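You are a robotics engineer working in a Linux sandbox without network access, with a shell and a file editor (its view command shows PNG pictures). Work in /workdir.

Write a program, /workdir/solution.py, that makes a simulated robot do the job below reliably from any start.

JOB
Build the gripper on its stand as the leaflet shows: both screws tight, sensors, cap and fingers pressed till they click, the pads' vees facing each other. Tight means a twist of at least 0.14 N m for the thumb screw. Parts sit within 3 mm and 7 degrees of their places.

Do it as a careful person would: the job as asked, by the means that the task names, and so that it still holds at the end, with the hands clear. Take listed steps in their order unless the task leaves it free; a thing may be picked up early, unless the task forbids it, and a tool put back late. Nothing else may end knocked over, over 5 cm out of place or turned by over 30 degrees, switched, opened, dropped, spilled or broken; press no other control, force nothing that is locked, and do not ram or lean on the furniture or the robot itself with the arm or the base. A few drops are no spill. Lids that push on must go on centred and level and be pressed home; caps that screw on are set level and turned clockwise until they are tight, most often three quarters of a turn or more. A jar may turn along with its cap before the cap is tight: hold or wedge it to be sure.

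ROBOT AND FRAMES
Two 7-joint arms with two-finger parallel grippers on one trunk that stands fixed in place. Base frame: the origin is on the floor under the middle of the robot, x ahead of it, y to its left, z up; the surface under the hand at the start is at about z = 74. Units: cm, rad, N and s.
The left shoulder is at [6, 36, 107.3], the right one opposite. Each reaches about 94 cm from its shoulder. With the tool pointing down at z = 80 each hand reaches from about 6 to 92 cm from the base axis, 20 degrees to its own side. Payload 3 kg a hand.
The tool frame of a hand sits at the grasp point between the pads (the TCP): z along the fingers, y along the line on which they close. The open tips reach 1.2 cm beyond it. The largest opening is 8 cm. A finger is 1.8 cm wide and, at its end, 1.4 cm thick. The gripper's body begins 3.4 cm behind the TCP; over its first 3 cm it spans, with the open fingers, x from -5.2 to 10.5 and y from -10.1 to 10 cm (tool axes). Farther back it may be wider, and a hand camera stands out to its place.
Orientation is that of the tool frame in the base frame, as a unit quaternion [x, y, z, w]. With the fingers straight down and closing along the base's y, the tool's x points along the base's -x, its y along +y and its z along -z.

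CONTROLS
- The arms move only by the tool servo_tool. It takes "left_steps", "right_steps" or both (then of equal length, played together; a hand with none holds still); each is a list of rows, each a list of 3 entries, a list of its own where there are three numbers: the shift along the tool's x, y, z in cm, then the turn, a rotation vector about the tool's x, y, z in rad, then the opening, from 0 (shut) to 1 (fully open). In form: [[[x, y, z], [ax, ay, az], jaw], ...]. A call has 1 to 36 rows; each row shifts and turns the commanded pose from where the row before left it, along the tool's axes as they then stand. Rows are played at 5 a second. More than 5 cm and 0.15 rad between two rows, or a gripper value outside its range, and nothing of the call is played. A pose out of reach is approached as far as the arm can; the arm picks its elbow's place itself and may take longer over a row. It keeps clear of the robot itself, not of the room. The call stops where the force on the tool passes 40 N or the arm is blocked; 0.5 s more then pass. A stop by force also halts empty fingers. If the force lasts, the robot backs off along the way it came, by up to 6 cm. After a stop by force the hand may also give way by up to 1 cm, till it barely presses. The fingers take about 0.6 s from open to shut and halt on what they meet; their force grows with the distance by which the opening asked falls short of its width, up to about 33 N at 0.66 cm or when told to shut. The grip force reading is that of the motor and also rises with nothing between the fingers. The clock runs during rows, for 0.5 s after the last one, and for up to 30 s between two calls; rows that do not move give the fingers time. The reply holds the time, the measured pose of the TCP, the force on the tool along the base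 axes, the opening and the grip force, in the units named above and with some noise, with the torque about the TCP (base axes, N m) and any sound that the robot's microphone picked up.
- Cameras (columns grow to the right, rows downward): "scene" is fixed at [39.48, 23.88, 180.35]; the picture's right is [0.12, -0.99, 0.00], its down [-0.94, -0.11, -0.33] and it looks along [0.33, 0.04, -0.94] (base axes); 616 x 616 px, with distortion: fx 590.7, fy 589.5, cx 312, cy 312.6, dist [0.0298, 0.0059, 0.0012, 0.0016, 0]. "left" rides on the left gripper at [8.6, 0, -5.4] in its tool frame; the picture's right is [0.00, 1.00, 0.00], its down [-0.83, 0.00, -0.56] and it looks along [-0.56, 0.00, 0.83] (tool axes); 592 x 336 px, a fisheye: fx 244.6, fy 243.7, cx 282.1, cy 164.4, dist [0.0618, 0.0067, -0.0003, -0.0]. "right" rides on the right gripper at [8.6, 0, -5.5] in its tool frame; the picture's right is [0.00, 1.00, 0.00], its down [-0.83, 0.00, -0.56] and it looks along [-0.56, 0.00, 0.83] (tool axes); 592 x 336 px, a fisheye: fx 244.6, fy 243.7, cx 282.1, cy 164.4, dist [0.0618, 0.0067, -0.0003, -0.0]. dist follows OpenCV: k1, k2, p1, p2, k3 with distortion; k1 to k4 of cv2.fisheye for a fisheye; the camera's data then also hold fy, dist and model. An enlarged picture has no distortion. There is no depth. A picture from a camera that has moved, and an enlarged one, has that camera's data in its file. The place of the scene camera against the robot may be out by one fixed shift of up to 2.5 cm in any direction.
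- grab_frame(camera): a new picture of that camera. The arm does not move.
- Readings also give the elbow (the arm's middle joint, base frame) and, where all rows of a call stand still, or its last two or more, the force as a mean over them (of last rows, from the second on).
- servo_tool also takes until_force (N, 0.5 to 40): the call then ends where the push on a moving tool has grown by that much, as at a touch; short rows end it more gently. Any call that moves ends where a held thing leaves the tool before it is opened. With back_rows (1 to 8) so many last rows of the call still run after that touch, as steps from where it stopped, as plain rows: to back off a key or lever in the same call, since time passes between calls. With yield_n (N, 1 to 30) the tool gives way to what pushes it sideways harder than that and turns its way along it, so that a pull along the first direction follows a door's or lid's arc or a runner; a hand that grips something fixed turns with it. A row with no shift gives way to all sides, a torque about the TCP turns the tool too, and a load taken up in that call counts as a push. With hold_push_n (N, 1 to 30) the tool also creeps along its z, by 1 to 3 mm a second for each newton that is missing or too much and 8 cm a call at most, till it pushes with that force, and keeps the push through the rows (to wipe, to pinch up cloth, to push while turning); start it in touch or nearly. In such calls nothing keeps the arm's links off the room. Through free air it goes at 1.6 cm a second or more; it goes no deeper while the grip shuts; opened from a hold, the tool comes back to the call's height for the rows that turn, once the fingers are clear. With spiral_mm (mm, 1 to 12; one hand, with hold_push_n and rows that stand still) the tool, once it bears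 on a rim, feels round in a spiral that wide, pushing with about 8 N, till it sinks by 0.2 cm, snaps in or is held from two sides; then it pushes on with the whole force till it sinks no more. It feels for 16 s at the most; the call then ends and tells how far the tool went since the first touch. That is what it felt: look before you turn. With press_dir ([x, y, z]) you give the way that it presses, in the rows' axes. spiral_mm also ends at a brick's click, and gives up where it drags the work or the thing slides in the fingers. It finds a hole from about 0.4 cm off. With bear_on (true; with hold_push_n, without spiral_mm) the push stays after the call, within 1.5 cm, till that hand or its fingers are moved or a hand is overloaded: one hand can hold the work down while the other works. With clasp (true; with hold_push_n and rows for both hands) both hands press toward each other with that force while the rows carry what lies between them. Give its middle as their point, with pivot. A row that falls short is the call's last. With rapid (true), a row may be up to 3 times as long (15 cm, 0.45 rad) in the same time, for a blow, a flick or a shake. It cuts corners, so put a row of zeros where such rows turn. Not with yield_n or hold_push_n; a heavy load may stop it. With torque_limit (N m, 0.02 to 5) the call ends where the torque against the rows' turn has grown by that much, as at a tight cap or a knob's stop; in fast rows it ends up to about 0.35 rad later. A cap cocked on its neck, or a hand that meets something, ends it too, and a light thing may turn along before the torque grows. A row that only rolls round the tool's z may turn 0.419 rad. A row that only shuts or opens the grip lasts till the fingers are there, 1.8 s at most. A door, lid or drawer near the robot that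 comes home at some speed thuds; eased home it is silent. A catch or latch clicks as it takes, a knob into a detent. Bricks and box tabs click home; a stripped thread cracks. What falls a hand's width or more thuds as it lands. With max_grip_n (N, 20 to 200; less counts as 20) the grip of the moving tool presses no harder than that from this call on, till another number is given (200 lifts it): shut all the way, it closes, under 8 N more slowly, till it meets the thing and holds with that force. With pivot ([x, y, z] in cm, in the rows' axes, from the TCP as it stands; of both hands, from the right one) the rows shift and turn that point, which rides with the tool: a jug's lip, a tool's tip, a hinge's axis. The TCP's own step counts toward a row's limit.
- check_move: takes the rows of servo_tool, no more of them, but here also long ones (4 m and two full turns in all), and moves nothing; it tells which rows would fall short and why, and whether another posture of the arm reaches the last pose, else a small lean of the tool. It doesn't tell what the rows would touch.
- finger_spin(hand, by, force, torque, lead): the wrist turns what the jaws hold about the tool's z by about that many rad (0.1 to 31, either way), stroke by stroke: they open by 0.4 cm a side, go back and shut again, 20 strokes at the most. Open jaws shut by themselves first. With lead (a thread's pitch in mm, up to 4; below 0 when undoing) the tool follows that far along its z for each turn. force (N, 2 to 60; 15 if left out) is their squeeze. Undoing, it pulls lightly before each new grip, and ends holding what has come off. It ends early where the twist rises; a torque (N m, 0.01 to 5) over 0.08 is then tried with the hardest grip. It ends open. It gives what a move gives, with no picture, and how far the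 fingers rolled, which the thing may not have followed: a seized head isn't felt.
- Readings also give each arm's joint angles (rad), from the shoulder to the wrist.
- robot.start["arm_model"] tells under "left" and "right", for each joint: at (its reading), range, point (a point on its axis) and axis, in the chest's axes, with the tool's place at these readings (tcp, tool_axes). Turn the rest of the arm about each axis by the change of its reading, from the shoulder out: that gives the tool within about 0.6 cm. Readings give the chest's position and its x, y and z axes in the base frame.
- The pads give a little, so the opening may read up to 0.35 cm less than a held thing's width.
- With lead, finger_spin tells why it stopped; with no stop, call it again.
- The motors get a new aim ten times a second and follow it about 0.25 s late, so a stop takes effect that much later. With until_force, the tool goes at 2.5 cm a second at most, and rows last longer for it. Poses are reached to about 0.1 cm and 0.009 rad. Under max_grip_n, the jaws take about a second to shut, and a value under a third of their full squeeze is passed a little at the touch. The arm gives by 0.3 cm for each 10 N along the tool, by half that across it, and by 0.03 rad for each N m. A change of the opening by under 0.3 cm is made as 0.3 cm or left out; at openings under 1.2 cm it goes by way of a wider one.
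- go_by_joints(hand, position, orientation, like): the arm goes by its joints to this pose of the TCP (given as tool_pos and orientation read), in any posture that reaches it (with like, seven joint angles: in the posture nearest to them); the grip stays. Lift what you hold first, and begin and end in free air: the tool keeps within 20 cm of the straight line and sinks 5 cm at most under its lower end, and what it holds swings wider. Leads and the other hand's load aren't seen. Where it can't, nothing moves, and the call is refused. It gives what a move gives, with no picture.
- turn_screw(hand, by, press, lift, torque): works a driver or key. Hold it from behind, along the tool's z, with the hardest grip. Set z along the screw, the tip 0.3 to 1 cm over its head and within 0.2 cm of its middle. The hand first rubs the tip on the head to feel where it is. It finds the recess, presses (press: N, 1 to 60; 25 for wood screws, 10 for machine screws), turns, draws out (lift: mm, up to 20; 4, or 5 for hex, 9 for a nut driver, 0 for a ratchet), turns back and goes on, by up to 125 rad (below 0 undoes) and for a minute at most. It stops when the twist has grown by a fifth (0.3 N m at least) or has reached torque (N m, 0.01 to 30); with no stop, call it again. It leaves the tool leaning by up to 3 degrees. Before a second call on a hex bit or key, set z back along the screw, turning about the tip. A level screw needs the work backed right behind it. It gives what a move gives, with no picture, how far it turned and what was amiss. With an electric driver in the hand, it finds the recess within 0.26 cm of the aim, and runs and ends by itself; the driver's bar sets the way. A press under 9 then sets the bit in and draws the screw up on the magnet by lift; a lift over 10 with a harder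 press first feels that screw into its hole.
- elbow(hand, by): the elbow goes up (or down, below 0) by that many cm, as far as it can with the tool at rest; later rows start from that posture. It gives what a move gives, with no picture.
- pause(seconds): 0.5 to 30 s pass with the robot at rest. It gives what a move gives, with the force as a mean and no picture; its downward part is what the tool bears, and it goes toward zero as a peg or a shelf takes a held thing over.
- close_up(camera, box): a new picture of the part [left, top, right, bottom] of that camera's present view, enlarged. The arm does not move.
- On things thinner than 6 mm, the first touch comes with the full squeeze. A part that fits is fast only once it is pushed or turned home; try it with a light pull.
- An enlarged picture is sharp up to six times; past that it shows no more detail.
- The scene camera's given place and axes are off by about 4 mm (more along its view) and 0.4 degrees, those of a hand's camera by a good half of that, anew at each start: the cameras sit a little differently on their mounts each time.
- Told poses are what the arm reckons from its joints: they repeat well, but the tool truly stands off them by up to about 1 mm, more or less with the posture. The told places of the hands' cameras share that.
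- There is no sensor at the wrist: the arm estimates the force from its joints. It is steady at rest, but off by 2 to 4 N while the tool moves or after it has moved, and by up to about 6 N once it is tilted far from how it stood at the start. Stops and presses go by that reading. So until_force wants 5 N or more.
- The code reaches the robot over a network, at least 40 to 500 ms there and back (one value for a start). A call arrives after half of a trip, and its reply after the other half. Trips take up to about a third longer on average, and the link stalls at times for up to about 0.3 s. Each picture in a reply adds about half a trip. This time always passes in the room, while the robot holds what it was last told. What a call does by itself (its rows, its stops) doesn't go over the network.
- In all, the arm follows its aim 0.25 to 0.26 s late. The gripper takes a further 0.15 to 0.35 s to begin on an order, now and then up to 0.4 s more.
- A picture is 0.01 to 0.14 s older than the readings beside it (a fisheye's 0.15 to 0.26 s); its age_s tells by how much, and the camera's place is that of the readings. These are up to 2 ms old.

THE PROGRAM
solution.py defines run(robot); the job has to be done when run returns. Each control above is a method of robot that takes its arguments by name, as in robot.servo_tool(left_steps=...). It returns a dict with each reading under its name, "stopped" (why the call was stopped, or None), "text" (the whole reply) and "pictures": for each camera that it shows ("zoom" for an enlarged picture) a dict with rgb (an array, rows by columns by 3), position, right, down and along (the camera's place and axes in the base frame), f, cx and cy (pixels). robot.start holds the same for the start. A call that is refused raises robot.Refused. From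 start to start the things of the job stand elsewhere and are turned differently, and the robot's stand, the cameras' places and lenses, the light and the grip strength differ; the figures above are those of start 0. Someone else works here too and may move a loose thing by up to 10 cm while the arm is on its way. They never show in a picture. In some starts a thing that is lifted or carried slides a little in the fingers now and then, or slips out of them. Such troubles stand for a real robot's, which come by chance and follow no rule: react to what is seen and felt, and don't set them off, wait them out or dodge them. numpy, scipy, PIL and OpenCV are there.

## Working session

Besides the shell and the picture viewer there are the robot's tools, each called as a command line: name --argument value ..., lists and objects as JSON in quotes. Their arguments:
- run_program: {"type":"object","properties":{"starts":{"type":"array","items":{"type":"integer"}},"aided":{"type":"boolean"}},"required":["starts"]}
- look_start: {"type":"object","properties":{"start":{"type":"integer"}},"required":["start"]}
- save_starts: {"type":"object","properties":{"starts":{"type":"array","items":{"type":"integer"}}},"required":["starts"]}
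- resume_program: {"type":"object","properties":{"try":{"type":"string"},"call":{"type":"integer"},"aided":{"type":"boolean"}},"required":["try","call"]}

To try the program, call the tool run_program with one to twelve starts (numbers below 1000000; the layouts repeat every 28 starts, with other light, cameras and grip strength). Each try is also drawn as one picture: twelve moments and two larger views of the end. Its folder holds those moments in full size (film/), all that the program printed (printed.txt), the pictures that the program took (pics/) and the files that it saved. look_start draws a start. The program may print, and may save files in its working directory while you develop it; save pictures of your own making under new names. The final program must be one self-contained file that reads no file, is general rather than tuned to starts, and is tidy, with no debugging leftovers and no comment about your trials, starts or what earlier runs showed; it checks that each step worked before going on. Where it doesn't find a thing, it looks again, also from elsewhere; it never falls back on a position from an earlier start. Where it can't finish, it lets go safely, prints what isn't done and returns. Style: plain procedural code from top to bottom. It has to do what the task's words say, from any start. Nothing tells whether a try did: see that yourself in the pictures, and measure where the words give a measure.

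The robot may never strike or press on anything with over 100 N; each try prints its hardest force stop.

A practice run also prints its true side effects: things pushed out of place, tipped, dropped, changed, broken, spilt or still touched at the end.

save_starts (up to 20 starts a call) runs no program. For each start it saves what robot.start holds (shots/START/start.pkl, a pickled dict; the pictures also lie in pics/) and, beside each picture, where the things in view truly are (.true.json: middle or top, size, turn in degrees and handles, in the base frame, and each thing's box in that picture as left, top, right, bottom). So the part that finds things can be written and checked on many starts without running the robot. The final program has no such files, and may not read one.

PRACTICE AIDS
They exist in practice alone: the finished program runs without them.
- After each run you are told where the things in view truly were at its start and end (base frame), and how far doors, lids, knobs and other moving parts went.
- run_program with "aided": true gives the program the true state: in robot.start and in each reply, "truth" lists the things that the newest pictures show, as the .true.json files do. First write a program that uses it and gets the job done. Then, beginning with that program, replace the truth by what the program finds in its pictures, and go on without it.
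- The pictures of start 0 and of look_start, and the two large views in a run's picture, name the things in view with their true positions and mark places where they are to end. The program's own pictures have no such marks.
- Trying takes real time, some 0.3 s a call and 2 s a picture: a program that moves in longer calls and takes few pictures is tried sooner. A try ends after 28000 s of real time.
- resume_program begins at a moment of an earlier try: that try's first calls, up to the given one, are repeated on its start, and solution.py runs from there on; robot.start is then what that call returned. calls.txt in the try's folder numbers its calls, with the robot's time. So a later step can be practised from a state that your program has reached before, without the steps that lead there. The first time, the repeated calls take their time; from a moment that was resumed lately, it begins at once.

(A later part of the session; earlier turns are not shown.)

```bash
cd /workdir && cat src/10_geom.py src/20_parts.py
```

```text
from functools import lru_cache

import cv2
import numpy as np
from scipy import ndimage
from scipy.spatial.transform import Rotation

# ------------------------------------------------------------------ frames
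# Poses are 4x4 matrices, lengths are in cm.

X, Y, Z = np.eye(3)


def frame(pos=(0, 0, 0), rot=None):
    pose = np.eye(4)
    pose[:3, 3] = pos
    if rot is not None:
        pose[:3, :3] = rot
    return pose


def shift(x=0.0, y=0.0, z=0.0):
    return frame((x, y, z))


def turn(axis, degrees):
    return frame(rot=Rotation.from_rotvec(np.radians(degrees) * np.asarray(axis, float)).as_matrix())


def twist(values):
    """Pose from a shift and a rotation vector."""
    return frame(values[:3], cv2.Rodrigues(np.array(values[3:6], float))[0])


def rotvec(pose):
    return Rotation.from_matrix(pose[:3, :3]).as_rotvec()


def inv(pose):
    rot = pose[:3, :3].T
    return frame(-rot @ pose[:3, 3], rot)


def apply(pose, points):
    return np.asarray(points, float) @ pose[:3, :3].T + pose[:3, 3]


def unit(v):
    return v / np.maximum(np.linalg.norm(v, axis=-1, keepdims=True), 1e-9)


def angle_between(a, b):
    return np.degrees(np.arccos(np.clip(unit(a) @ unit(b), -1, 1)))


def heading(v):
    return np.degrees(np.arctan2(v[1], v[0]))


def wrap(degrees):
    return (degrees + 180) % 360 - 180


def ramp(values, low, high):
    return np.clip((values - low) / (high - low), 0, 1)


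def about(point, motion):
    """The same motion, centred on a point."""
    return frame(point) @ motion @ frame(-np.asarray(point))


def raised(pose, height):
    return shift(z=height) @ pose


def lean(pose):
    """Degrees by which the fingers of a hand point away from straight down."""
    return angle_between(pose[:3, 2], -Z)


# ------------------------------------------------------------------ shapes
# A shape is a set of convex solids, with points sampled along its edges and over its faces.


def rect(dx, dy, z, x=0.0, y=0.0):
    return np.array([[x + sx * dx / 2, y + sy * dy / 2, z] for sx, sy in ((-1, -1), (1, -1), (1, 1), (-1, 1))])


def circle(radius, z, x=0.0, y=0.0):
    a = np.linspace(0, 2 * np.pi, 36, endpoint=False)
    return np.c_[x + radius * np.cos(a), y + radius * np.sin(a), np.full(36, z)]


def box(colour, dx, dy, z0, z1, x=0.0, y=0.0):
    return colour, [rect(dx, dy, z0, x, y), rect(dx, dy, z1, x, y)]


def rod(colour, radius, z0, z1, below=0.0, above=0.0, x=0.0, y=0.0):
    """Cylinder with optional chamfers."""
    profile = [(radius - below, z0)] * bool(below) + [(radius, z0 + below), (radius, z1 - above)]
    profile += [(radius - above, z1)] * bool(above)
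    return colour, [circle(r, z, x, y) for r, z in profile]


def edge_samples(a, b, left, right, step):
    """Rows of point, tangent, the normals of the two faces that meet there and the length (in steps) it stands for."""
    n = int(np.ceil(np.linalg.norm(b - a) / step))
    s = (np.arange(n)[:, None] + 0.5) / n
    return np.c_[a + s * (b - a), np.tile(np.r_[unit(b - a), left, right, np.linalg.norm(b - a) / n / step], (n, 1))]


def inside(planes, points, margin=0.0):
    return (points @ planes[:, :3].T - planes[:, 3] < margin).all(1)


def skin_samples(rings, step):
    """Points all over the faces of a convex solid."""
    rings = rings[:, ::3] if rings.shape[1] > 12 else rings
    count = int(np.linalg.norm(rings - np.roll(rings, 1, 1), axis=2).max() / step) + 1
    rings = np.concatenate([rings + (np.roll(rings, -1, 1) - rings) * k / count for k in range(count)], 1)
    rings = [rings[0] * 0 + rings[0].mean(0), *rings, rings[-1] * 0 + rings[-1].mean(0)]
    points = np.vstack([np.linspace(a, b, int(np.linalg.norm(b - a, axis=1).max() / step) + 2).reshape(-1, 3)
                        for a, b in zip(rings, rings[1:])])
    points = points[np.argsort(-np.linalg.norm(points - points.mean(0), axis=1))]
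    return points[np.unique(np.round(points / step), axis=0, return_index=True)[1]]


def make_shape(lofts, rims=(), step=0.137):
    """lofts: (colour, rings from the bottom up); rims: (outline, normal) of holes and marks on a face."""
    solids, edges = [], []
    for colour, rings in lofts:
        rings = np.array(rings, float)
        levels, n = rings.shape[:2]
        sides = unit(np.cross(np.roll(rings, -1, 1)[:-1] - rings[:-1], rings[1:] - rings[:-1]))
        normals = np.concatenate([np.tile(-Z, (1, n, 1)), sides, np.tile(Z, (1, n, 1))])
        planes = np.c_[sides.reshape(-1, 3), (sides * rings[:-1]).sum(2).ravel()]
        planes = np.vstack([planes, np.r_[-Z, -rings[0, 0, 2]], np.r_[Z, rings[-1, 0, 2]]])
        solids.append({"colour": colour, "planes": planes, "corners": rings.reshape(-1, 3),
                       "skin": skin_samples(rings, 2.5 * step)})
        for k in range(levels):
            for i in range(n):
                edges.append(edge_samples(rings[k, i], rings[k, (i + 1) % n], normals[k, i], normals[k + 1, i], step))
                if k + 1 < levels:
                    edges.append(edge_samples(rings[k, i], rings[k + 1, i], sides[k, i - 1], sides[k, i], step))
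    edges = np.vstack(edges)
    seam = np.zeros(len(edges), bool)
    for solid in solids:
        p, a, b = edges[:, :3], 0.02 * edges[:, 6:9], 0.02 * edges[:, 9:12]
        across = inside(solid["planes"], p + a - b, -0.005) | inside(solid["planes"], p - a + b, -0.005)
        seam |= across & ~inside(solid["planes"], p + a + b)
    edges = edges[~seam]
    sharp = (edges[:, 6:9] * edges[:, 9:12]).sum(1) < 0.9
    marks = [edge_samples(a, b, normal, normal, step) for rim, normal in rims for a, b in zip(rim, np.roll(rim, -1, 0))]
    edges = np.vstack([edges] + marks)
    corners = np.vstack([solid["corners"] for solid in solids])
    middle = (corners.min(0) + corners.max(0)) / 2
    return {"solids": solids, "edges": edges, "sharp": np.r_[sharp, np.ones(len(edges) - len(sharp), bool)],
            "corners": corners, "skin": np.vstack([solid["skin"] for solid in solids]), "middle": middle,
            "size": np.ptp(corners, axis=0), "radius": np.linalg.norm(corners - middle, axis=1).max()}


def line_shape(lines, normal, count):
    """A shape of bare lines that are seen from the side of the normal."""
    edges = np.vstack([edge_samples(a, b, normal, normal, np.linalg.norm(b - a) / (count - 0.1)) for a, b in lines])
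    return {"solids": [], "edges": edges, "sharp": np.ones(len(edges), bool), "middle": np.zeros(3), "radius": 0}


def ray_entry(planes, eye, points, shrink=0.0):
    """Share of the way from eye to each point at which a convex solid is entered (inf if it is missed)."""
    slope = (points - eye) @ planes[:, :3].T
    room = planes[:, 3] - shrink - planes[:, :3] @ eye
    with np.errstate(divide="ignore", invalid="ignore"):
        t = room / slope
    enter = np.where(slope < 0, t, -np.inf).max(1)
    leave = np.where(slope >= 0, t, np.inf).min(1)
    return np.where((enter < leave) & (leave > 0), enter, np.inf)


def hidden(shape, pose, eye, points):
    """Which points (base frame) the shape hides from the eye."""
    result = np.zeros(len(points), bool)
    middle, rays = apply(pose, shape["middle"]) - eye, unit(points - eye)
    near = np.linalg.norm(np.cross(rays, middle), axis=1) < shape["radius"]
    if near.any():
        back = inv(pose)
        for solid in shape["solids"]:
            result[near] |= ray_entry(solid["planes"], apply(back, eye), apply(back, points[near]), 0.02) < 1
    return result


def visible_edges(shape, pose, eye, others=()):
    """Indices of the edge samples seen from eye, and which of them lie on an outline."""
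    edges = shape["edges"]
    view = unit(apply(inv(pose), eye) - edges[:, :3])
    a, b = (view * edges[:, 6:9]).sum(1), (view * edges[:, 9:12]).sum(1)
    outline = (a > 0) != (b > 0)
    index = np.nonzero(outline | (shape["sharp"] & (np.minimum(a, b) > 0.12)))[0]
    for other, place in [(shape, pose), *others]:
        index = index[~hidden(other, place, eye, apply(pose, edges[index, :3]))]
    return index, outline[index]


# ------------------------------------------------------------------ pictures
# A view holds a picture without distortion: pose (of the camera), f, centre and rgb.


def project(view, points):
    local = apply(inv(view["pose"]), points)
    return view["f"] * local[..., :2] / np.maximum(local[..., 2:], 1e-3) + view["centre"]


def back_project(view, pixels, height):
    pixels = np.asarray(pixels, float)
    rays = np.concatenate([(pixels - view["centre"]) / view["f"], np.ones(pixels.shape[:-1] + (1,))], -1)
    rays, eye = rays @ view["pose"][:3, :3].T, view["pose"][:3, 3]
    return eye + rays * (height - eye[2]) / np.minimum(rays[..., 2:], -1e-3)


def sample(image, pixels):
    pixels = np.asarray(pixels, np.float32)
    return cv2.remap(image, pixels[..., 0], pixels[..., 1], cv2.INTER_LINEAR, borderMode=cv2.BORDER_REPLICATE)


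def in_picture(view, pixels, border=3):
    height, width = view["rgb"].shape[:2]
    return ((pixels > border) & (pixels < [width - 1 - border, height - 1 - border])).all(-1)


def make_view(picture):
    axes = np.c_[picture["right"], picture["down"], picture["along"]]
    rgb = np.asarray(picture["rgb"], np.float32)
    return {"pose": frame(picture["position"], Rotation.from_matrix(axes).as_matrix()), "f": picture["f"],
            "centre": np.array([picture["cx"], picture["cy"]]) - 0.5, "rgb": rgb,
            "tone": cv2.GaussianBlur(np.sqrt(rgb + 4) * 16, (0, 0), 0.9)}


def match_edges(view, shape, pose, reach, others=()):
    """For each visible edge sample, the best edge of the picture within reach (pixels) across it."""
    index, outline = visible_edges(shape, pose, view["pose"][:3, 3], others)
    pixels, along = edge_pixels(view, shape["edges"][index], pose)
    keep = in_picture(view, pixels, reach / 2 + 3)
    index, outline, pixels, along = index[keep], outline[keep], pixels[keep], along[keep]
    across = np.c_[-along[:, 1], along[:, 0]]
    match = {"index": index, "across": across, "found": pixels, "weights": np.zeros(len(index))}
    if not len(index):
        return match
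    steps = np.arange(-np.ceil(reach) - 2, np.ceil(reach) + 3)
    line = pixels[:, None] + steps[None, :, None] * across[:, None]
    strips = [sample(view["tone"], line + s * along[:, None]) for s in (-2.0, 0.0, 2.0)]
    profile = sum(strips) / 3
    slope = np.linalg.norm(profile[:, 2:] - profile[:, :-2], axis=2) / 2
    lengthwise = np.linalg.norm(strips[2] - strips[0], axis=2)[:, 2:-2] / 4
    before, peak, after, steps = slope[:, :-2], slope[:, 1:-1], slope[:, 2:], steps[2:-2]
    clear = np.maximum(peak - 1.5 * lengthwise, 0) * ((peak >= before) & (peak > after))
    best = np.argmax(np.sqrt(np.minimum(clear, 20)) * np.exp(-0.7 * (steps / reach) ** 2), 1)
    before, peak, after, clear = (a[np.arange(len(best)), best] for a in (before, peak, after, clear))
    offset = steps[best] + np.clip(0.5 * (after - before) / np.maximum(2 * peak - before - after, 1e-6), -0.5, 0.5)
    weights = ramp(clear, 0.8, 5.8) * np.where(outline, 1.0, 0.6) * shape["edges"][index, 12]
    match.update(found=pixels + offset[:, None] * across, weights=weights)
    return match


def edge_errors(view, shape, pose, match):
    pixels = project(view, apply(pose, shape["edges"][match["index"], :3]))
    return ((pixels - match["found"]) * match["across"]).sum(1)


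def robust_solve(errors, weights, values, prior, scale, rounds=5):
    """Gauss-Newton steps on errors(values) in pixels, with outliers faded and a prior spread round zero."""
    base = errors(values)
    slopes = np.stack([(errors(values + 1e-5 * e) - base) / 1e-5 for e in np.eye(len(values))], 1)
    step = np.zeros(len(values))
    for k in range(rounds):
        w = weights / (1 + ((base + slopes @ step) / (scale * (1 + 2 * 0.4 ** k))) ** 2) ** 2 / (4 + scale ** 2)
        step = -np.linalg.solve(slopes.T @ (slopes * w[:, None]) + np.diag(prior ** -2.0),
                                slopes.T @ (w * base) + values / prior ** 2)
    return values + step


def edge_support(view, shape, pose, others=(), blur=1.0):
    """Share of the shape's edges that the picture bears out, and how many of their samples are in view."""
    index, outline = visible_edges(shape, pose, view["pose"][:3, 3], others)
    pixels, along = edge_pixels(view, shape["edges"][index], pose)
    weights = np.where(outline, 1.0, 0.5) * shape["edges"][index, 12] * in_picture(view, pixels)
    if not weights.any():
        return 0.0, 0.0
    agree = agreement(sample(edge_flow(view, blur), pixels[None]), along)[0]
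    return np.clip(agree, -0.3, 1) @ weights / weights.sum(), weights.sum()


def edge_pixels(view, edges, pose):
    pixels = project(view, apply(pose, edges[:, :3]))
    return pixels, unit(project(view, apply(pose, edges[:, :3] + 0.01 * edges[:, 3:6])) - pixels)


def agreement(flow, along):
    return flow[..., 0] * (along[:, 1] ** 2 - along[:, 0] ** 2) - flow[..., 1] * 2 * along[:, 0] * along[:, 1]


def fit_pose(views, shape, pose, spread, reaches, others=(), axes=None):
    """Lay a shape's edges on the pictures; spread tells how far it may shift (cm) and turn (rad) along the axes."""
    pivot = frame(apply(pose, shape["middle"]), axes)
    local, values = inv(pivot) @ pose, np.zeros(6)
    for reach in reaches:
        matches = [match_edges(view, shape, pivot @ twist(values) @ local, reach, view["hand"] + list(others))
                   for view in views]

        def errors(v):
            moved = pivot @ twist(v) @ local
            return np.concatenate([edge_errors(view, shape, moved, m) for view, m in zip(views, matches)])

        weights = np.concatenate([m["weights"] for m in matches])
        values = robust_solve(errors, weights, values, np.array(spread, float), reach / 3)
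    return pivot @ twist(values) @ local


def slide_search(view, flow, shape, pose, offsets):
    """How well the edges of a flow picture follow the shape's, for each of the shifts (base frame)."""
    index, outline = visible_edges(shape, pose, view["pose"][:3, 3])
    stride = len(index) // 130 + 1
    edges, weights = shape["edges"][index[::stride]], (np.where(outline, 1.0, 0.5) * shape["edges"][index, 12])[::stride]
    if not len(edges):
        return np.zeros(len(offsets))
    back = inv(view["pose"])
    local = apply(back @ pose, edges[:, :3]).astype(np.float32) + (offsets @ back[:3, :3].T).astype(np.float32)[:, None]
    depth = np.maximum(local[..., 2], 1e-3) / np.float32(view["f"])
    columns, rows = (local[..., k] / depth + np.float32(view["centre"][k]) for k in (0, 1))
    found = cv2.remap(flow, columns, rows, cv2.INTER_LINEAR)
    return agreement(found, edge_pixels(view, edges, pose)[1].astype(np.float32)) @ weights / weights.sum()


def edge_flow(view, blur):
    """Edge direction at each pixel as a vector at twice the gradient's angle, of length 1 on a clear edge."""
    if ("flow", blur) not in view:
        dx, dy = (cv2.Sobel(view["tone"], cv2.CV_32F, a, 1 - a) / 8 for a in (1, 0))
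        flow = cv2.GaussianBlur(np.dstack([(dx * dx - dy * dy).sum(2), 2 * (dx * dy).sum(2)]), (0, 0), blur)
        view["flow", blur] = flow / (np.linalg.norm(flow, axis=2, keepdims=True) + 12 / blur)
    return view["flow", blur]


def grid(*axes):
    return np.stack(np.meshgrid(*axes, indexing="ij"), -1).reshape(-1, len(axes)).astype(float)


# ------------------------------------------------------------------ the parts
# Each has its origin in the middle of its foot, and z up as it sits in the gripper.

CORNERS = [(sx * 4.2, sy * 2.05) for sx in (-1, 1) for sy in (-1, 1)]
SHAPES = {
    "stand": make_shape([box("orange", 12.98, 7.57, 0, 3.0)]
                        + [rod("metal", 0.4, 3.0, 3.9, above=0.12, x=x) for x in (-3, 3)]
                        + [box("orange", 2.2, 2.4, 0, 0.3, x) for x in (-7.6, 7.6)], step=0.237),
    "rack": make_shape([box("black", 25, 3.2, 0, 2.6)] + [box("black", 2.2, 2.4, 0, 0.3, x) for x in (-13.6, 13.6)],
                       step=0.237),
    "rest": make_shape([box("black", 0.8, 4.35, 0, 1.1, x) for x in (-1.15, 1.15)]
                       + [box("black", 2.2, 2.4, 0, 0.3, x) for x in (-2.65, 2.65)]),
    "leaflet": make_shape([("white", [rect(42.5, 24, 0, y=12), rect(42.5, 0.4, 26.3, y=15.4)])], step=0.437),
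    "housing": make_shape([box("grey", 11, 5.6, 0, 3.4)]
                          + [box("grey", 11, 1.5, 3.4, 4.8, y=y) for y in (-2.05, 2.05)]
                          + [box("grey", 0.5, 2.6, 3.4, 4.8, x=x) for x in (-5.25, 5.25)],
                          [(circle(0.43, 4.8, x, y), Z) for x, y in CORNERS], 0.187),
    "piston": make_shape([rod("metal", 1.0, 0, 0.8), rod("metal", 0.5, 0.8, 3.58, above=0.1)]),
    "bush": make_shape([rod("brass", 1.18, 0, 1.0)], [(circle(0.63, 1.0), Z), (circle(0.63, 0), -Z)]),
    "wedge": make_shape([("red", [rect(3.2, 2.4, 0), rect(2.0, 2.4, 1.3)])], [(circle(0.53, 1.3), Z)]),
    "jaw": make_shape([("black", [rect(3.03, 2.46, 0, -0.385), rect(3.66, 2.46, 1.35, -0.07)]),
                       box("black", 1.45, 1.41, 1.35, 2.05), box("metal", 1.0, 1.0, 2.05, 3.3)]),
    "cover": make_shape([box("metal", 11, 5.6, 0, 0.5)],
                        [(rim, normal) for z, normal in ((0.5, Z), (0, -Z))
                         for rim in [circle(0.48, z, x, y) for x, y in CORNERS]
                         + [circle(0.56, z), rect(2.25, 1.7, z, -2.8), rect(2.25, 1.7, z, 2.8)]], 0.187),
    "screw": make_shape([rod("metal", 0.39, 0, 1.2, below=0.1), rod("metal", 0.66, 1.2, 2.75),
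                         rod("metal", 0.91, 2.75, 3.9)]),
    "cap": make_shape([rod("green", 0.54, 0, 0.4), rod("green", 0.8, 0.4, 1.58, above=0.1)]),
    "sensor": make_shape([rod("metal", 0.4, 0, 2.02, below=0.1), rod("yellow", 0.64, 2.02, 3.8, above=0.1)]),
    "finger": make_shape([box("blue", 1.98, 1.98, 0, 1.82), ("blue", [rect(1.89, 1.89, 1.82), rect(1.58, 1.58, 4.6)]),
                          box("blue", 0.87, 0.87, 4.6, 5.9)], [(rect(1.1, 1.1, 0), -Z)]),
    "pad": make_shape([("coral", [[[-1, 0, z], [0.44, 0, z], [1.04, 1.1, z], [-1, 1.1, z]] for z in (0, 1.78)]),
                       ("coral", [[[-1, -1.1, z], [1.04, -1.1, z], [0.44, 0, z], [-1, 0, z]] for z in (0, 1.78)])]),
}

# How often a shape repeats itself in a turn about its z, and the ways in which it can lie (the usual one first).
REPEATS = {"stand": 2, "rack": 2, "rest": 2, "leaflet": 1, "housing": 2, "piston": 24, "bush": 24, "wedge": 2, "jaw": 1,
           "cover": 2, "screw": 24, "cap": 24, "sensor": 24, "finger": 4, "pad": 1}
LIES = {"housing": [(X, 0), (X, 90), (X, 180), (Y, 90)], "piston": [(X, 0), (Y, 100.5)], "bush": [(X, 0), (Y, 90)],
        "wedge": [(X, 0), (X, 90), (X, 180), (Y, 115)], "jaw": [(X, 0), (X, 90), (X, -90), (Y, -90), (Y, 115)],
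        "screw": [(Y, 80), (Y, 180)], "cap": [(X, 0), (Y, 90), (Y, 180)], "sensor": [(Y, 90), (Y, 180)],
        "finger": [(Y, 93), (X, 0)], "pad": [(X, 0), (X, 90), (X, -90), (Y, 90), (Y, -90), (X, 180)]}


def lying(kind, way):
    """Pose of a part at rest on the plane z = 0, with its middle over the origin."""
    shape, pose = SHAPES[kind], turn(*way)
    middle = apply(pose, shape["middle"])
    return shift(-middle[0], -middle[1], -apply(pose, shape["corners"])[:, 2].min()) @ pose


def middle_of(thing):
    return apply(thing["pose"], thing["shape"]["middle"])
```

```bash
cd /workdir && cat src/30_motion.py src/40_camera.py
```

```text
# ------------------------------------------------------------------ the arms

HANDS = ("left", "right")
SIDE = {"left": 1, "right": -1}
DOWN = frame(rot=np.diag([-1.0, 1.0, -1.0]))
UPPER_ARM, FOREARM, WRIST_OFFSET, HAND_LENGTH = 32.66, 39.28, 8.8, 21.04
TIP = 1.15  # the fingertips lie this far beyond the TCP
world = {"things": []}
arms = {hand: {"held": None} for hand in HANDS}


class Setback(Exception):
    """A step did not work out."""


def call(name, **arguments):
    """Use a control and keep the readings that it gives."""
    reply = getattr(world["robot"], name)(**arguments)
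    keep_readings(reply)
    return reply


def keep_readings(reply):
    for hand, arm in arms.items():
        if hand + "_tool_pos" in reply:
            arm["pose"] = frame(reply[hand + "_tool_pos"], Rotation.from_quat(reply[hand + "_orientation"]).as_matrix())
            arm["force"] = np.array(reply[hand + "_ft_force"])
            arm["width"] = reply[hand + "_gripper_width"]
            arm["joints"] = np.array(reply[hand + "_joint angles"])


def tool_pose(pos, yaw, pitch=0.0):
    """Fingers down; at yaw 0 the camera is on the robot's side, and a positive pitch raises it."""
    return frame(pos) @ turn(Z, yaw) @ DOWN @ turn(Y, pitch)


def posture(hand, pose):
    """Wrist, last joint's angle (degrees) and a measure of ease (below 0: not to be used) with the elbow up."""
    shoulder, axis = arms[hand]["shoulder"], pose[:3, 2]
    flange = pose[:3, 3] - HAND_LENGTH * axis
    outward = forearm = unit((flange - shoulder) * [1, 1, 0])
    for _ in range(3):
        out = unit(forearm - forearm @ axis * axis)
        wrist = flange - WRIST_OFFSET * out
        span = np.linalg.norm(wrist - shoulder)
        ahead = (wrist - shoulder) / span
        dip = np.arccos(min((FOREARM ** 2 + span ** 2 - UPPER_ARM ** 2) / (2 * FOREARM * span), 1)) + 0.21
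        forearm = np.cos(dip) * ahead + np.sin(dip) * unit(ahead * ahead[2] - Z)
    last = wrap(SIDE[hand] * np.degrees(np.arctan2(-out @ pose[:3, 1], -out @ pose[:3, 0])) + 45) - 45
    ease = min((UPPER_ARM + FOREARM - 0.25 - span) / 2, (span - 30) / 5, (last + 200) / 12, (110 - last) / 12,
               (angle_between(forearm, axis) - 20) / 12, (78 - angle_between(out, outward)) / 12)
    return wrist, last, ease


@lru_cache(None)
def hand_shape(width, whole=True):
    """The hand in its tool frame, with room to spare round all but the fingers; or only what its camera sees."""
    lofts = []
    for s in (-1, 1):
        lofts.append(box("black", 1.76, 1.43, -0.65, TIP, y=s * (width / 2 + 0.715)))
        lofts.append(("grey", [rect(2.1, 1.2, -2.1, y=s * (width / 2 + 2.0)),
                               rect(1.8, 0.8, -0.65, y=s * (width / 2 + 1.2))]))
        lofts.append(box("grey", 2.1, 2.3, -3.4, -2.1, y=s * (width / 2 + 1.55)))
    if whole:
        lofts += [("grey", [rect(5.4, 21.2, -6), rect(4.2, 21.0, -3.1)]), box("grey", 6.4, 21.2, -11, -6),
                  box("black", 3.5, 4.0, -11, -5.1, x=-3.85), box("black", 5.2, 4.2, -9, -3.9, x=9.1),
                  box("black", 8.0, 4.2, -11, -6.5, x=6), box("grey", 11, 11, -27, -10.4)]
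    else:
        lofts.append(box("grey", 3.2, 21, -8, -3.4))
    shape = make_shape(lofts, step=5)
    shape["planes"] = np.array([solid["planes"] for solid in shape["solids"]])
    return shape


def obstacles(without=()):
    """Points all over the things on the table."""
    return np.vstack([apply(thing["pose"], thing["shape"]["skin"]) for thing in world["things"]
                      if not any(thing is other for other in without)])


def clearance(hand, pose, width, points, load=None, floor=None):
    """Least gap (up to 3 cm) from the hand, and from a load (shape, pose in the tool frame), to points and table."""
    shape, wrist = hand_shape(round(width, 1)), posture(hand, pose)[0]
    gaps = [3.0, apply(pose, shape["corners"])[:, 2].min() - (floor or world["table"]), wrist[2] - 8 - world["table"],
            np.sqrt(((points - wrist) ** 2).sum(1).min()) - 8]
    local = apply(inv(pose), points)
    local = local[(np.abs(local - shape["middle"]) < shape["size"] / 2 + 3).all(1)]
    if len(local):
        planes = shape["planes"].reshape(-1, 4)
        gaps.append((planes[:, :3] @ local.T - planes[:, 3:]).reshape(-1, 6, len(local)).max(1).min())
    if load:
        part, place = load[0], pose @ load[1]
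        gaps.append((np.abs(apply(inv(place), points) - part["middle"]) - part["size"] / 2).max(1).min())
        gaps.append(apply(place, part["corners"])[:, 2].min() - world["table"])
    return min(gaps)


def rows_through(start, poses, opening, step=4.0, swing=0.14):
    rows = []
    for goal in poses:
        change = rotvec(inv(start) @ goal)
        way = goal[:3, 3] - start[:3, 3]
        n = int(max(1, np.ceil(np.linalg.norm(way) / step), np.ceil(np.linalg.norm(change) / swing)))
        for k in range(n):
            axes = start[:3, :3] @ Rotation.from_rotvec(change * k / n).as_matrix()
            rows.append([(axes.T @ way / n).tolist(), (change / n).tolist(), float(np.clip(opening / 8, 0, 1))])
        start = goal
    return rows


def move(hand, poses, opening=None, step=4.0, rest=0, **options):
    """Move through the poses; returns the last reply."""
    arm = arms[hand]
    if opening is not None:
        arm["opening"] = opening
    rows = rows_through(arm["aim"], poses + poses[-1:] * rest, arm["opening"], step)
    for k in range(0, len(rows), 36):
        reply = call("servo_tool", **{hand + "_steps": rows[k:k + 36]}, **options)
        if reply["stopped"]:
            break
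    off = inv(poses[-1]) @ arm["pose"]
    arrived = np.linalg.norm(off[:3, 3]) < 0.6 and np.linalg.norm(rotvec(off)) < 0.05
    arm["aim"] = poses[-1] if arrived and not reply["stopped"] and "hold_push_n" not in options else arm["pose"]
    return reply


def grip(hand, opening, rest=0, **options):
    return move(hand, [arms[hand]["aim"]], opening, rest=rest, **options)


def coordinates(hand, pose, last):
    """Position, tilt vector and yaw of a pose, the yaw unwound to suit the last joint's angle."""
    tilt = unit(np.cross(-Z, pose[:3, 2])) * np.radians(lean(pose))
    yaw = heading(-Rotation.from_rotvec(-tilt).apply(pose[:3, 0]))
    expected = SIDE[hand] * last + heading(pose[:3, 3] - arms[hand]["shoulder"])
    return np.r_[pose[:3, 3], tilt[:2], expected + wrap(yaw - expected)]


def path_through(stations):
    poses = []
    for a, b in zip(stations, stations[1:]):
        swing = np.linalg.norm(b[3:5] - a[3:5]) + np.radians(abs(b[5] - a[5]))
        count = int(np.ceil(max(np.linalg.norm(b[:3] - a[:3]) / 3.5, swing / 0.13) - 1e-3))
        for c in np.linspace(a, b, count + 1)[1:]:
            poses.append(twist(np.r_[c[:5], 0]) @ tool_pose((0, 0, 0), c[5]))
    return poses


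def find_path(hand, goal, width):
    """The lowest free way to the goal: up, across (if need be upright and nearer to the robot) and down."""
    arm = arms[hand]
    held = arm["held"]
    points, load = obstacles([held]), held and (held["shape"], arm["in_hand"])
    start = coordinates(hand, arm["aim"], np.degrees(arm["joints"][6]))
    end = coordinates(hand, goal, posture(hand, goal)[1])
    need = min(1.2, *[clearance(hand, pose, width, points, load) - 0.1 for pose in (arm["aim"], goal)])
    least_ease = min(0, posture(hand, arm["aim"])[2]) - 0.1
    for back, height in [(0, 0), (0, 8), (0, 12), (0, 16), (8, 12), (8, 20), (0, 22), (18, 20), (18, 30)]:
        tops = [np.r_[c[:2], max(c[2], world["table"] + height), c[3:]] for c in (start, end)]
        turns = [np.r_[c[:3] - back * unit((c[:3] - arm["shoulder"]) * [1, 1, 0]), 0, 0, c[5]] for c in tops]
        poses = path_through([start, tops[0]] + turns * bool(back) + [tops[1], end])
        if all(posture(hand, pose)[2] > least_ease and clearance(hand, pose, width, points, load) > need
               for pose in poses[len(poses) // 2:] + poses[:len(poses) // 2]):
            return poses + [goal]
    raise Setback("no free way for the %s hand" % hand)


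def travel(hand, goal, opening=None):
    """Go to a pose through free air."""
    arm = arms[hand]
    width = arm["width"] if opening is None else max(opening, arm["width"])
    reply = move(hand, find_path(hand, goal, width), opening, rest=1)
    if not reply["stopped"] and arm["aim"] is not goal and np.linalg.norm(arm["pose"][:3, 3] - goal[:3, 3]) < 3:
        reply = move(hand, [goal], rest=2)
    if arm["aim"] is not goal:
        raise Setback("the %s hand did not get through (%s)" % (hand, reply["stopped"]))


def park(hand):
    place = tool_pose(arms[hand]["shoulder"] * [1, 1, 0] + [34, SIDE[hand] * 14, world["table"] + 28], 0)
    if np.linalg.norm(arms[hand]["pose"][:3, 3] - place[:3, 3]) > 2:
        travel(hand, place)


def take_turn(hand):
    """Get the other hand out of the way."""
    park(HANDS[1 - HANDS.index(hand)])


# ------------------------------------------------------------------ the hand cameras

CAMERA = frame((8.6, 0, -5.45), np.array([[0, -0.829, -0.559], [1, 0, 0], [0, -0.559, 0.829]]))
FINGER_LINES = np.array([
    [[0.88, 0.935, -0.554], [0.88, 0.933, 0.6]], [[0.88, 1.424, -0.554], [0.88, 1.417, 0.6]],
    [[0.695, 0.25, 1.01], [0.695, 1.3, 1.01]], [[-0.88, 0.15, -0.654], [-0.88, 0.75, -0.654]],
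    [[0.91, 1.571, -0.754], [0.98, 2.405, -2.1]], [[-0.88, 0.806, -0.754], [-1.044, 1.518, -1.9]],
    [[-0.7, 0.835, -0.654], [0.6, 0.835, -0.654]], [[0.88, 1.0, -0.654], [0.88, 1.35, -0.654]],
    [[0.88, 0.15, -0.654], [0.88, 0.8, -0.654]]])
BODY_LINE = np.array([[1.424, -3, -3.533], [1.424, 3, -3.533]])


def picture(hand, box):
    """An enlarged view, with the camera's place corrected."""
    arm = arms[hand]
    view = make_view(call("close_up", camera=hand, box=[int(v) for v in box])["pictures"]["zoom"])
    view["pose"] = view["pose"] @ arm["mount"]
    view["hand"] = [(hand_shape(round(arm["width"], 1), False), arm["pose"])]
    return view


def picture_of(hand, point, radius):
    """An enlarged view of a ball round a point."""
    lens = arms[hand]["lens"]
    ray = apply(inv(arms[hand]["pose"] @ CAMERA), point)
    off = np.arctan2(np.hypot(ray[0], ray[1]), ray[2])
    middle = np.array([lens["cx"], lens["cy"]]) + lens["f"] * off * (1 + 0.06 * off ** 2) * unit(ray[:2])
    limits = np.array(lens["rgb"].shape[1::-1])
    half = np.clip(lens["f"] * np.arctan(radius / np.linalg.norm(ray)), 50, limits[1] / 2)
    middle = np.clip(middle, half, limits - half)
    return picture(hand, np.r_[middle - half, middle + half])


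def finger_marks(width):
    lines = [line * [1, s, 1] + [0, s * width / 2, 0] for line in FINGER_LINES for s in (-1, 1)]
    return line_shape(lines + [BODY_LINE], X, 12)


def calibrate(hand):
    """Find how the camera really sits on its mount from where it sees the fingers."""
    arm = arms[hand]
    arm["mount"], shots = np.eye(4), []
    for width, boxes in ((2, [(205, 185, 355, 335)]), (8, [(105, 205, 235, 335), (335, 205, 465, 335)])):
        grip(hand, width, rest=3)
        for box in boxes:
            view = picture(hand, box)
            shots.append((dict(view, pose=inv(arm["pose"]) @ view["pose"]), finger_marks(width)))
    told, still = shots[0][0]["pose"], np.eye(4)
    offsets = grid(np.arange(-0.7, 0.71, 0.05), np.arange(-0.7, 0.71, 0.05), np.arange(-1.4, 1.41, 0.1))
    scores = sum(slide_search(view, edge_flow(view, 3), marks, still, -offsets @ told[:3, :3].T)
                 for view, marks in shots)
    values = np.r_[offsets[np.argmax(scores)], 0, 0, 0]

    def seen(v):
        return [(dict(view, pose=told @ twist(v)), marks, still) for view, marks in shots]

    for reach in (8, 6, 4, 3, 3):
        matches = [match_edges(*shot, reach) for shot in seen(values)]
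        values = robust_solve(lambda v: np.concatenate([edge_errors(*s, m) for s, m in zip(seen(v), matches)]),
                              np.concatenate([m["weights"] for m in matches]), values,
                              np.array([0.2, 0.2, 0.4, 0.003, 0.003, 0.003]), reach / 3)
    arm["mount"] = twist(values)
    return np.mean([edge_support(*shot)[0] for shot in seen(values)])


def viewpoint(hand, point, distance, yaw, pitch):
    """Pose from which the point lies in the middle of the picture's part that the fingers leave free."""
    pose = tool_pose((0, 0, 0), yaw, pitch)
    return frame(point - apply(pose @ CAMERA, distance * np.array([0, -0.2, 0.98]))) @ pose
```

```bash
cd /workdir && cat src/50_find.py src/60_plan.py
```

```text
# ------------------------------------------------------------------ finding things

HUES = {"orange": (-55, 14), "coral": (-29, 14), "red": (-5, 12), "brass": (-76, 16), "yellow": (-80, 16),
        "green": (-143, 30), "blue": (123, 30)}
MAIN_COLOUR = {"stand": "orange", "rack": "black", "rest": "black", "bush": "brass", "wedge": "red", "jaw": "black",
               "cap": "green", "sensor": "yellow", "finger": "blue", "pad": "coral"}


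def table_colour(view):
    """The commonest colour of the view, which is the table's in a view from high above."""
    return np.median(view["rgb"][100:-100:4, 100:-100:4].reshape(-1, 3), 0)


def colour_map(view, colour):
    """How well each pixel suits the colour, from 0 to 1."""
    if colour not in view:
        log = np.log((cv2.GaussianBlur(view["rgb"], (0, 0), 1.0) + 8) / (view["table"] + 8)).astype(np.float32)
        red, blue, light = log[..., 0] - log[..., 1] + 0.04, log[..., 2] - log[..., 1] - 0.11, log.mean(2)
        strength = np.hypot(red, blue)
        if colour in HUES:
            hue, room = HUES[colour]
            off = np.abs(wrap(np.degrees(np.arctan2(blue, red)) - hue))
            view[colour] = ramp(strength, 0.25, 0.45) * ramp(off, 1.5 * room, 0.75 * room)
        elif colour == "black":
            view[colour] = ramp(strength, 0.5, 0.3) * ramp(light, -0.3, -0.8)
        else:
            view[colour] = ramp(strength, 0.45, 0.25) * ramp(light, -1.7, -1.2)
    return view[colour]


def placed(things):
    return [(thing["shape"], thing["pose"]) for thing in things]


def uncovered(view, others, border=3):
    """1 where neither the hand nor a known thing is in the picture."""
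    mask = np.ones(view["rgb"].shape[:2], np.float32)
    for shape, pose in view["hand"] + others:
        for solid in shape["solids"]:
            corners = apply(pose, solid["corners"])
            if apply(inv(view["pose"]), corners)[:, 2].min() > 1:
                cv2.fillConvexPoly(mask, cv2.convexHull(np.round(project(view, corners)).astype(np.int32)), 0)
    return cv2.erode(mask, np.ones((2 * border + 1,) * 2))


def colour_support(view, shape, pose, others):
    """Share of the shape's visible bulk that has the right colour."""
    suits, counts = [], []
    for solid in shape["solids"]:
        stride = len(solid["skin"]) // 60 + 1
        points = apply(pose, solid["skin"][::stride])
        points = points + 0.15 * (points.mean(0) - points)
        points = points[in_picture(view, project(view, points))]
        for other in others + [(dict(shape, solids=[s for s in shape["solids"] if s is not solid]), pose)]:
            points = points[~hidden(*other, view["pose"][:3, 3], points)]
        if len(points):
            suits.append(sample(colour_map(view, solid["colour"]), project(view, points)[None]).mean())
            counts.append(len(points) * stride)
    return np.average(suits, weights=counts) if suits else 0.0


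def likeness(views, shape, pose, others):
    """How well the pictures bear out a shape at a pose, by its edges and its colours (0 to 1)."""
    total = weight = 0
    for view in views:
        hiding = view["hand"] + others
        own = fit_pose([view], shape, pose, (0.1, 0.1, 0.01, 0.001, 0.001, 0.003), (4, 3), others)
        support, length = edge_support(view, shape, own, hiding)
        total += length * support * np.sqrt(colour_support(view, shape, own, hiding))
        weight += length
    whole = shape["edges"][visible_edges(shape, pose, views[0]["pose"][:3, 3])[0], 12].sum()
    return total / max(weight, 0.3 * whole)


def scale_at(view, point):
    """Pixels per cm."""
    return view["f"] / max(apply(inv(view["pose"]), point)[2], 1)


def views_of(views, point, border=10):
    """The views that show the point, the one that has it nearest to its middle first."""
    showing = [view for view in views if in_picture(view, project(view, point), border)]
    return sorted(showing, key=lambda view: np.linalg.norm(project(view, point) - len(view["rgb"]) / 2))


def likely_spots(kind, views, area, count):
    """Places within the area (low corner, high corner) where the pictures hint at a thing of this kind."""
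    shape, colour = SHAPES[kind], MAIN_COLOUR.get(kind)
    xs, ys = (np.arange(low, high, 0.4) for low, high in zip(*area))
    points = np.c_[grid(xs, ys), np.full(len(xs) * len(ys), world["table"] + min(shape["size"]) * 0.7)]
    hints, seen = np.zeros((2, len(xs), len(ys)))
    for view in views:
        hint = colour_map(view, colour or "metal") * view["open"]
        if not colour:
            hint = hint * np.linalg.norm(edge_flow(view, 1.0), axis=2)
        pixels = project(view, points).reshape(len(xs), len(ys), 2)
        hints += sample(cv2.blur(hint.astype(np.float32), (5, 5)), pixels) * in_picture(view, pixels)
        seen += in_picture(view, pixels)
    spread = min(shape["radius"], 4) / 0.4
    hints = ndimage.gaussian_filter(hints / np.maximum(seen, 1), 0.5 * spread)
    spots = []
    floor = 0.15 * hints.max() + 1e-3
    while len(spots) < count and hints.max() > floor:
        i, j = np.unravel_index(np.argmax(hints), hints.shape)
        spots.append(np.array([xs[i], ys[j], world["table"]]))
        hints[np.hypot(xs[:, None] - xs[i], ys - ys[j]) < max(shape["radius"] * 0.8, 2.2)] = 0
    return spots


def pose_guesses(kind, views, spot, ways):
    """Poses round a spot, for each way of lying and each turn the best one, with their scores."""
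    shape, guesses = SHAPES[kind], []
    step = 0.12 + 0.025 * shape["radius"]
    reach = np.arange(-9, 10) * step if shape["radius"] < 3 else np.arange(-15, 16) * step
    offsets = grid(reach, reach, [0])
    views = views_of(views, spot)[:2]
    flows = [edge_flow(view, min(round(0.6 * step * scale_at(view, spot) + 0.5), 6)) * view["open"][..., None]
             for view in views]
    for way in ways if views else []:
        span = 360 / REPEATS[kind] if way[1] % 180 == 0 else 360
        for yaw in np.arange(0, span, np.degrees(2.2 * step / shape["radius"])):
            pose = frame(spot) @ turn(Z, yaw) @ lying(kind, way)
            scores = np.mean([slide_search(view, flow, shape, pose, offsets) for view, flow in zip(views, flows)], 0)
            guesses.append((scores.max(), frame(offsets[np.argmax(scores)]) @ pose))
    return sorted(guesses, key=lambda guess: -guess[0])


ON_TABLE = (0.5, 0.5, 0.05, 0.01, 0.01, 0.2)
PROPPED = (0.5, 0.5, 0.5, 0.15, 0.15, 0.2)


def overlap(shape, pose, others, margin):
    """Share of a shape's skin that lies within the margin of the other things."""
    points = apply(pose, shape["skin"][::3])
    return np.any([np.zeros(len(points), bool)] + [inside(solid["planes"], apply(inv(place), points), margin)
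                                                   for other, place in others for solid in other["solids"]], 0).mean()


def settle(kind, views, pose, others):
    """Fit a guess to the pictures: flat on the table, or else propped up on something. Gives likeness and pose."""
    shape = SHAPES[kind]
    middle = apply(pose, shape["middle"])
    views = views_of(views, middle, -5 * shape["radius"])[:3]
    if not views:
        return 0, pose
    others = [(s, p) for s, p in others if np.linalg.norm(apply(p, s["middle"]) - middle) < s["radius"] + 14]
    first = max((0.25 + 0.04 * shape["radius"]) * scale_at(views[0], middle), 4)
    reaches = (first, 0.6 * first + 1, 0.3 * first + 2, 3)
    fits = [fit_pose(views, shape, pose, ON_TABLE, reaches, others)]
    if kind == "cover":
        fits += [fit_pose(views, shape, raised(pose, 1) @ turn(Y, tilt), PROPPED, reaches[:1] + reaches, others)
                 for tilt in (-10, 0, 10)]
    elif kind in LIES and overlap(shape, fits[0], others, 0.2):
        fits.append(fit_pose(views, shape, fits[0], PROPPED, reaches[:1] + reaches, others))
    finds = [(likeness(views, shape, fit, others) - 0.03 * bool(k), fit) for k, fit in enumerate(fits)
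             if apply(fit, shape["corners"])[:, 2].min() > world["table"] - 0.3 and overlap(shape, fit, others, -0.2) < 0.25]
    return max(finds, key=lambda find: find[0], default=(0, pose))


def search(kind, views, others, area, ways, spots=8):
    """Likenesses and poses of what could be a thing of this kind, the best first."""
    shape = SHAPES[kind]
    for view in views:
        view["open"] = uncovered(view, others)
    guesses = [pose_guesses(kind, views, spot, ways) for spot in likely_spots(kind, views, area, spots)]
    guesses = sorted([group for group in guesses if group], key=lambda group: -group[0][0])
    finds = []
    for group in guesses:
        known = any(score > 0.5 and np.linalg.norm(apply(pose - group[0][1], shape["middle"])) < 1 for score, pose in finds)
        if group[0][0] > 0.55 * guesses[0][0][0] and not known:
            finds.append(max((settle(kind, views, pose, others) for _, pose in group[:2 + len(ways)]),
                             key=lambda find: find[0]))
    return sorted(finds, key=lambda find: -find[0])


def find_leaflet(views, stand):
    """The leaflet stands somewhere behind the stand and faces the robot."""
    face = SHAPES["leaflet"]["corners"][[0, 1, 5, 4]]
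    shape, guesses = line_shape(zip(face, np.roll(face, -1, 0)), Z - Y, 40), []
    flows = [edge_flow(view, 2) * uncovered(view, [])[..., None] for view in views]
    offsets = grid(np.arange(-12, 12, 0.5), np.arange(-30, 30, 0.7), [0])
    for yaw in np.arange(-126, -54, 1.5):
        pose = frame(stand[:3, 3] + 18 * X) @ turn(Z, yaw)
        scores = sum(slide_search(view, flow, shape, pose, offsets) for view, flow in zip(views, flows))
        guesses.append((scores.max(), frame(offsets[np.argmax(scores)]) @ pose))
    return fit_pose(views, shape, max(guesses, key=lambda guess: guess[0])[1], (2, 2, 0.05, 0.01, 0.01, 0.1), (8, 5, 3))


def find_front_edge(views):
    """The x of the table's near edge."""
    line, xs = line_shape([np.array([[0, -25, 0], [0, 35, 0]])], Z, 120), np.arange(40, 62, 0.1)
    scores = sum(slide_search(view, edge_flow(view, 1.5), line, shift(50, 0, world["table"]), grid(xs - 50, [0], [0]))
                 for view in views)
    return xs[np.argmax(scores)]


COUNTS = {"finger": 2, "wedge": 1, "pad": 2, "sensor": 2, "bush": 1, "housing": 1, "cover": 1, "rest": 1, "jaw": 2,
          "screw": 2, "piston": 1}
SURE = {"stand": 0.5, "rack": 0.35, "housing": 0.55, "cover": 0.55, "screw": 0.36, "piston": 0.5}


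def add_thing(kind, pose, loose=True):
    thing = {"kind": kind, "shape": SHAPES[kind], "pose": pose, "loose": loose}
    world["things"].append(thing)
    return thing


def things_of(kind):
    return [thing for thing in world["things"] if thing["kind"] == kind]


def discover(kind, views, area, count, ways=1):
    """Add up to count things of a kind that are not known yet; gives those that it found."""
    found, shape = [], SHAPES[kind]
    for score, pose in search(kind, views, placed(world["things"]), area, LIES.get(kind, [(X, 0)])[:ways]):
        if len(found) < count and score > SURE.get(kind, 0.45) and overlap(shape, pose, placed(found), 0) < 0.1:
            found.append(add_thing(kind, pose, kind in HOLDS))
    return found


def find_cap(views, rack):
    """The cap stands in one of the rack's holes."""
    shape, others = SHAPES["cap"], placed([rack])
    poses = [rack["pose"] @ shift(x, 0, 2.2) for x in (-10, -5, 0, 5, 10)]
    finds = [(likeness(views_of(views, pose[:3, 3])[:2], shape, pose, others), pose)
             for pose in poses if views_of(views, pose[:3, 3])]
    score, pose = max(finds, key=lambda find: find[0], default=(0, None))
    if score > 0.3:
        add_thing("cap", pose)


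def find_missing(views, wide_views):
    """Look in the pictures for whatever is not known yet."""
    for kind in ("stand", "rack"):
        if not things_of(kind):
            discover(kind, views, world["area"], 1)
        if things_of("stand") and not things_of("leaflet"):
            add_thing("leaflet", find_leaflet(wide_views, things_of("stand")[0]["pose"]), False)
    if things_of("rack") and not things_of("cap"):
        find_cap(views, things_of("rack")[0])
    for kind, count in COUNTS.items():
        if len(things_of(kind)) < count:
            discover(kind, views, world["area"], count - len(things_of(kind)))


# ------------------------------------------------------------------ planning a grasp

# Where a part is held: height on its axis, turn of the closing line, width there, how far the tips pass that point.
HOLDS = {"housing": [(3.9, 0, 5.6, 0.9)], "piston": [(3.1, 0, 1.0, 0.5)], "bush": [(0.7, 0, 2.36, 0.35)],
         "wedge": [(1.0, 0, 2.4, 0.35)], "jaw": [(2.8, 0, 1.0, 0.6), (2.8, 90, 1.0, 0.6)],
         "cover": [(0.3, 0, 5.6, 0.2)], "screw": [(3.35, 0, 1.82, 0.6)], "cap": [(1.1, 0, 1.6, 0.45)],
         "sensor": [(3.1, 0, 1.28, 0.55)], "finger": [(3.8, 0, 1.67, 0.7)],
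         "pad": [(1.0, 0, 2.2, 0.7), (1.0, 90, 2.04, 0.7)]}
# How far above its seat a part first meets anything, and how far above it the hand lets go.
ENTRY = {"housing": 0.9, "piston": 3.8, "bush": 2.4, "wedge": 1.4, "jaw": 1.4, "cover": 1.9, "screw": 1.2, "cap": 0.4,
         "sensor": 2.0, "finger": 1.25, "pad": 1.3}
LET_GO = {"bush": 0.8, "wedge": 0.9, "screw": 0.6, "sensor": 0.4, "finger": 0.2}
PITCHES = (0, -7, 7, -14, 14, -20, 22, 33, 44)


def spins(kind):
    return [turn(Z, 360 * k / REPEATS[kind]) for k in range(REPEATS[kind])]


def tool_for(hold, pose):
    """Pose of the tool that has this hold on a part at that pose."""
    return pose @ hold["grasp"]


def fit_depth(hold, pose, floor):
    """Set the hold as deep as wanted, or as the surface under the part allows; tells whether that is deep enough."""
    pinch = pose @ hold["pinch"]
    span = hold["width"] / 2 + 0.4
    lowest = apply(pinch, grid([-0.8, 0.8], [-span - 1.4, span + 1.4], [0]))[:, 2].min()
    hold["depth"] = min(hold["wanted"], (lowest - floor - 0.08) / -pinch[2, 2])
    hold["grasp"] = hold["pinch"] @ shift(z=hold["depth"] - TIP)
    return hold["depth"] > (0.1 if hold["wanted"] > 0.5 else -0.15)


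def possible_holds(kind, pose, rolls=(0,)):
    """Holds from above on a part at this pose: (pose spun to suit the hold, hold)."""
    floor = apply(pose, SHAPES[kind]["corners"])[:, 2].min() + 0.4 * (kind == "cap" and pose[2, 3] > world["table"] + 2)
    for spun in [pose @ spin for spin in spins(kind)]:
        for height, heading_, width, wanted in HOLDS[kind]:
            for yaw in (heading_, heading_ + 180)[:1 + REPEATS[kind] % 2]:
                axes = (spun @ tool_pose((0, 0, 0), yaw))[:3, :3]
                if abs(axes[2, 1]) > (0.13 if REPEATS[kind] > 4 else 0.26):
                    continue
                plumb = np.degrees(np.arctan2(-axes[2, 0], -axes[2, 2]))
                for pitch, roll in grid(PITCHES, rolls):
                    angle = round(wrap(pitch + plumb * (abs(plumb) > 15)))
                    hold = {"pinch": tool_pose((0, 0, height), yaw, angle) @ turn(X, roll), "width": width,
                            "wanted": wanted, "angle": angle, "floor": floor, "name": (height, yaw, angle)}
                    if fit_depth(hold, spun, floor):
                        hold["cost"] = abs(pitch) / 30 + abs(roll) / 5 + 2 * (wanted - hold["depth"])
                        yield spun, hold


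def trouble(hand, poses, width, points):
    """How awkward it is to pass through the poses (inf: not possible)."""
    ease = min(posture(hand, pose)[2] for pose in poses)
    if ease < 0:
        return np.inf
    gap = min(clearance(hand, pose, width, points, floor=world["table"] - 1) for pose in poses)
    low = apply(poses[0], hand_shape(round(width, 1))["corners"][48:])[:, 2].min() < world["table"]
    return np.inf if gap < 0.05 or low else 0.5 * max(1 - ease, 0) + 1.5 * max(0.7 - gap, 0)


def near(points, pose, radius=34):
    return points[np.linalg.norm(points - pose[:3, 3], axis=1) < radius]


def approach(hand, pose, hold, points):
    """Cost of taking or leaving a part at this pose, and the opening to do it with."""
    tool = tool_for(hold, pose)
    poses = [tool, tool @ shift(z=-1.5), tool @ shift(z=-4.5), raised(tool, 3)]
    for room, extra in ((1.5, 0), (0.7, 0.6)):
        cost = trouble(hand, poses, hold["width"] + room, points)
        if cost < np.inf:
            break
    return cost + extra, hold["width"] + room


def best_placing(hand, kind, hold, seat, points):
    """Cost of putting a held part in its seat, and the seat spun to suit."""
    options = [(np.inf, None)]
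    for spun in [seat @ spin for spin in spins(kind)] if -25 < hold["angle"] < 85 else []:
        tool = tool_for(hold, raised(spun, LET_GO.get(kind, 0)))
        poses = [tool, raised(tool, 1), raised(tool, ENTRY[kind] + 2)]
        options.append((abs(hold["angle"]) / 15 + trouble(hand, poses, hold["width"] + 0.8, points), spun))
    return min(options, key=lambda option: option[0])


def plan_mounting(kind, pose, seat, points, placings):
    """The best way for one hand to take a part and put it in its seat, or None; placings keeps what is worked out."""
    best, at_part, at_seat = None, near(points, pose), near(points, seat)
    for spun, hold in sorted(possible_holds(kind, pose), key=lambda pair: pair[1]["cost"]):
        for hand in HANDS:
            cost = hold["cost"] + 0.2 * (hand != world.get("busy"))
            if posture(hand, tool_for(hold, spun))[2] < 0:
                continue
            key = (hand, hold["name"], round(hold["depth"], 1))
            if key not in placings:
                placings[key] = best_placing(hand, kind, hold, seat, at_seat)
            cost += placings[key][0]
            if cost < (best["cost"] - 0.05 if best else np.inf):
                more, opening = approach(hand, spun, hold, at_part)
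                if cost + more < (best["cost"] if best else np.inf):
                    best = {"cost": cost + more, "hand": hand, "hold": hold, "pose": spun, "opening": opening,
                            "goal": placings[key][1]}
    return best


def possible_picks(kind, pose, points):
    """All ways to take a part from where it lies, the best first; the hand leans sideways only if it must."""
    points = near(points, pose)
    for rolls in ((0,), (-6, 6), (-12, 12), (-18, 18)):
        picks = []
        for spun, hold in possible_holds(kind, pose, rolls):
            for hand in HANDS:
                cost, opening = approach(hand, spun, hold, points)
                if cost < np.inf:
                    picks.append({"cost": cost + hold["cost"], "hand": hand, "hold": hold, "pose": spun, "opening": opening})
        if picks:
            break
    return sorted(picks, key=lambda pick: pick["cost"])
```

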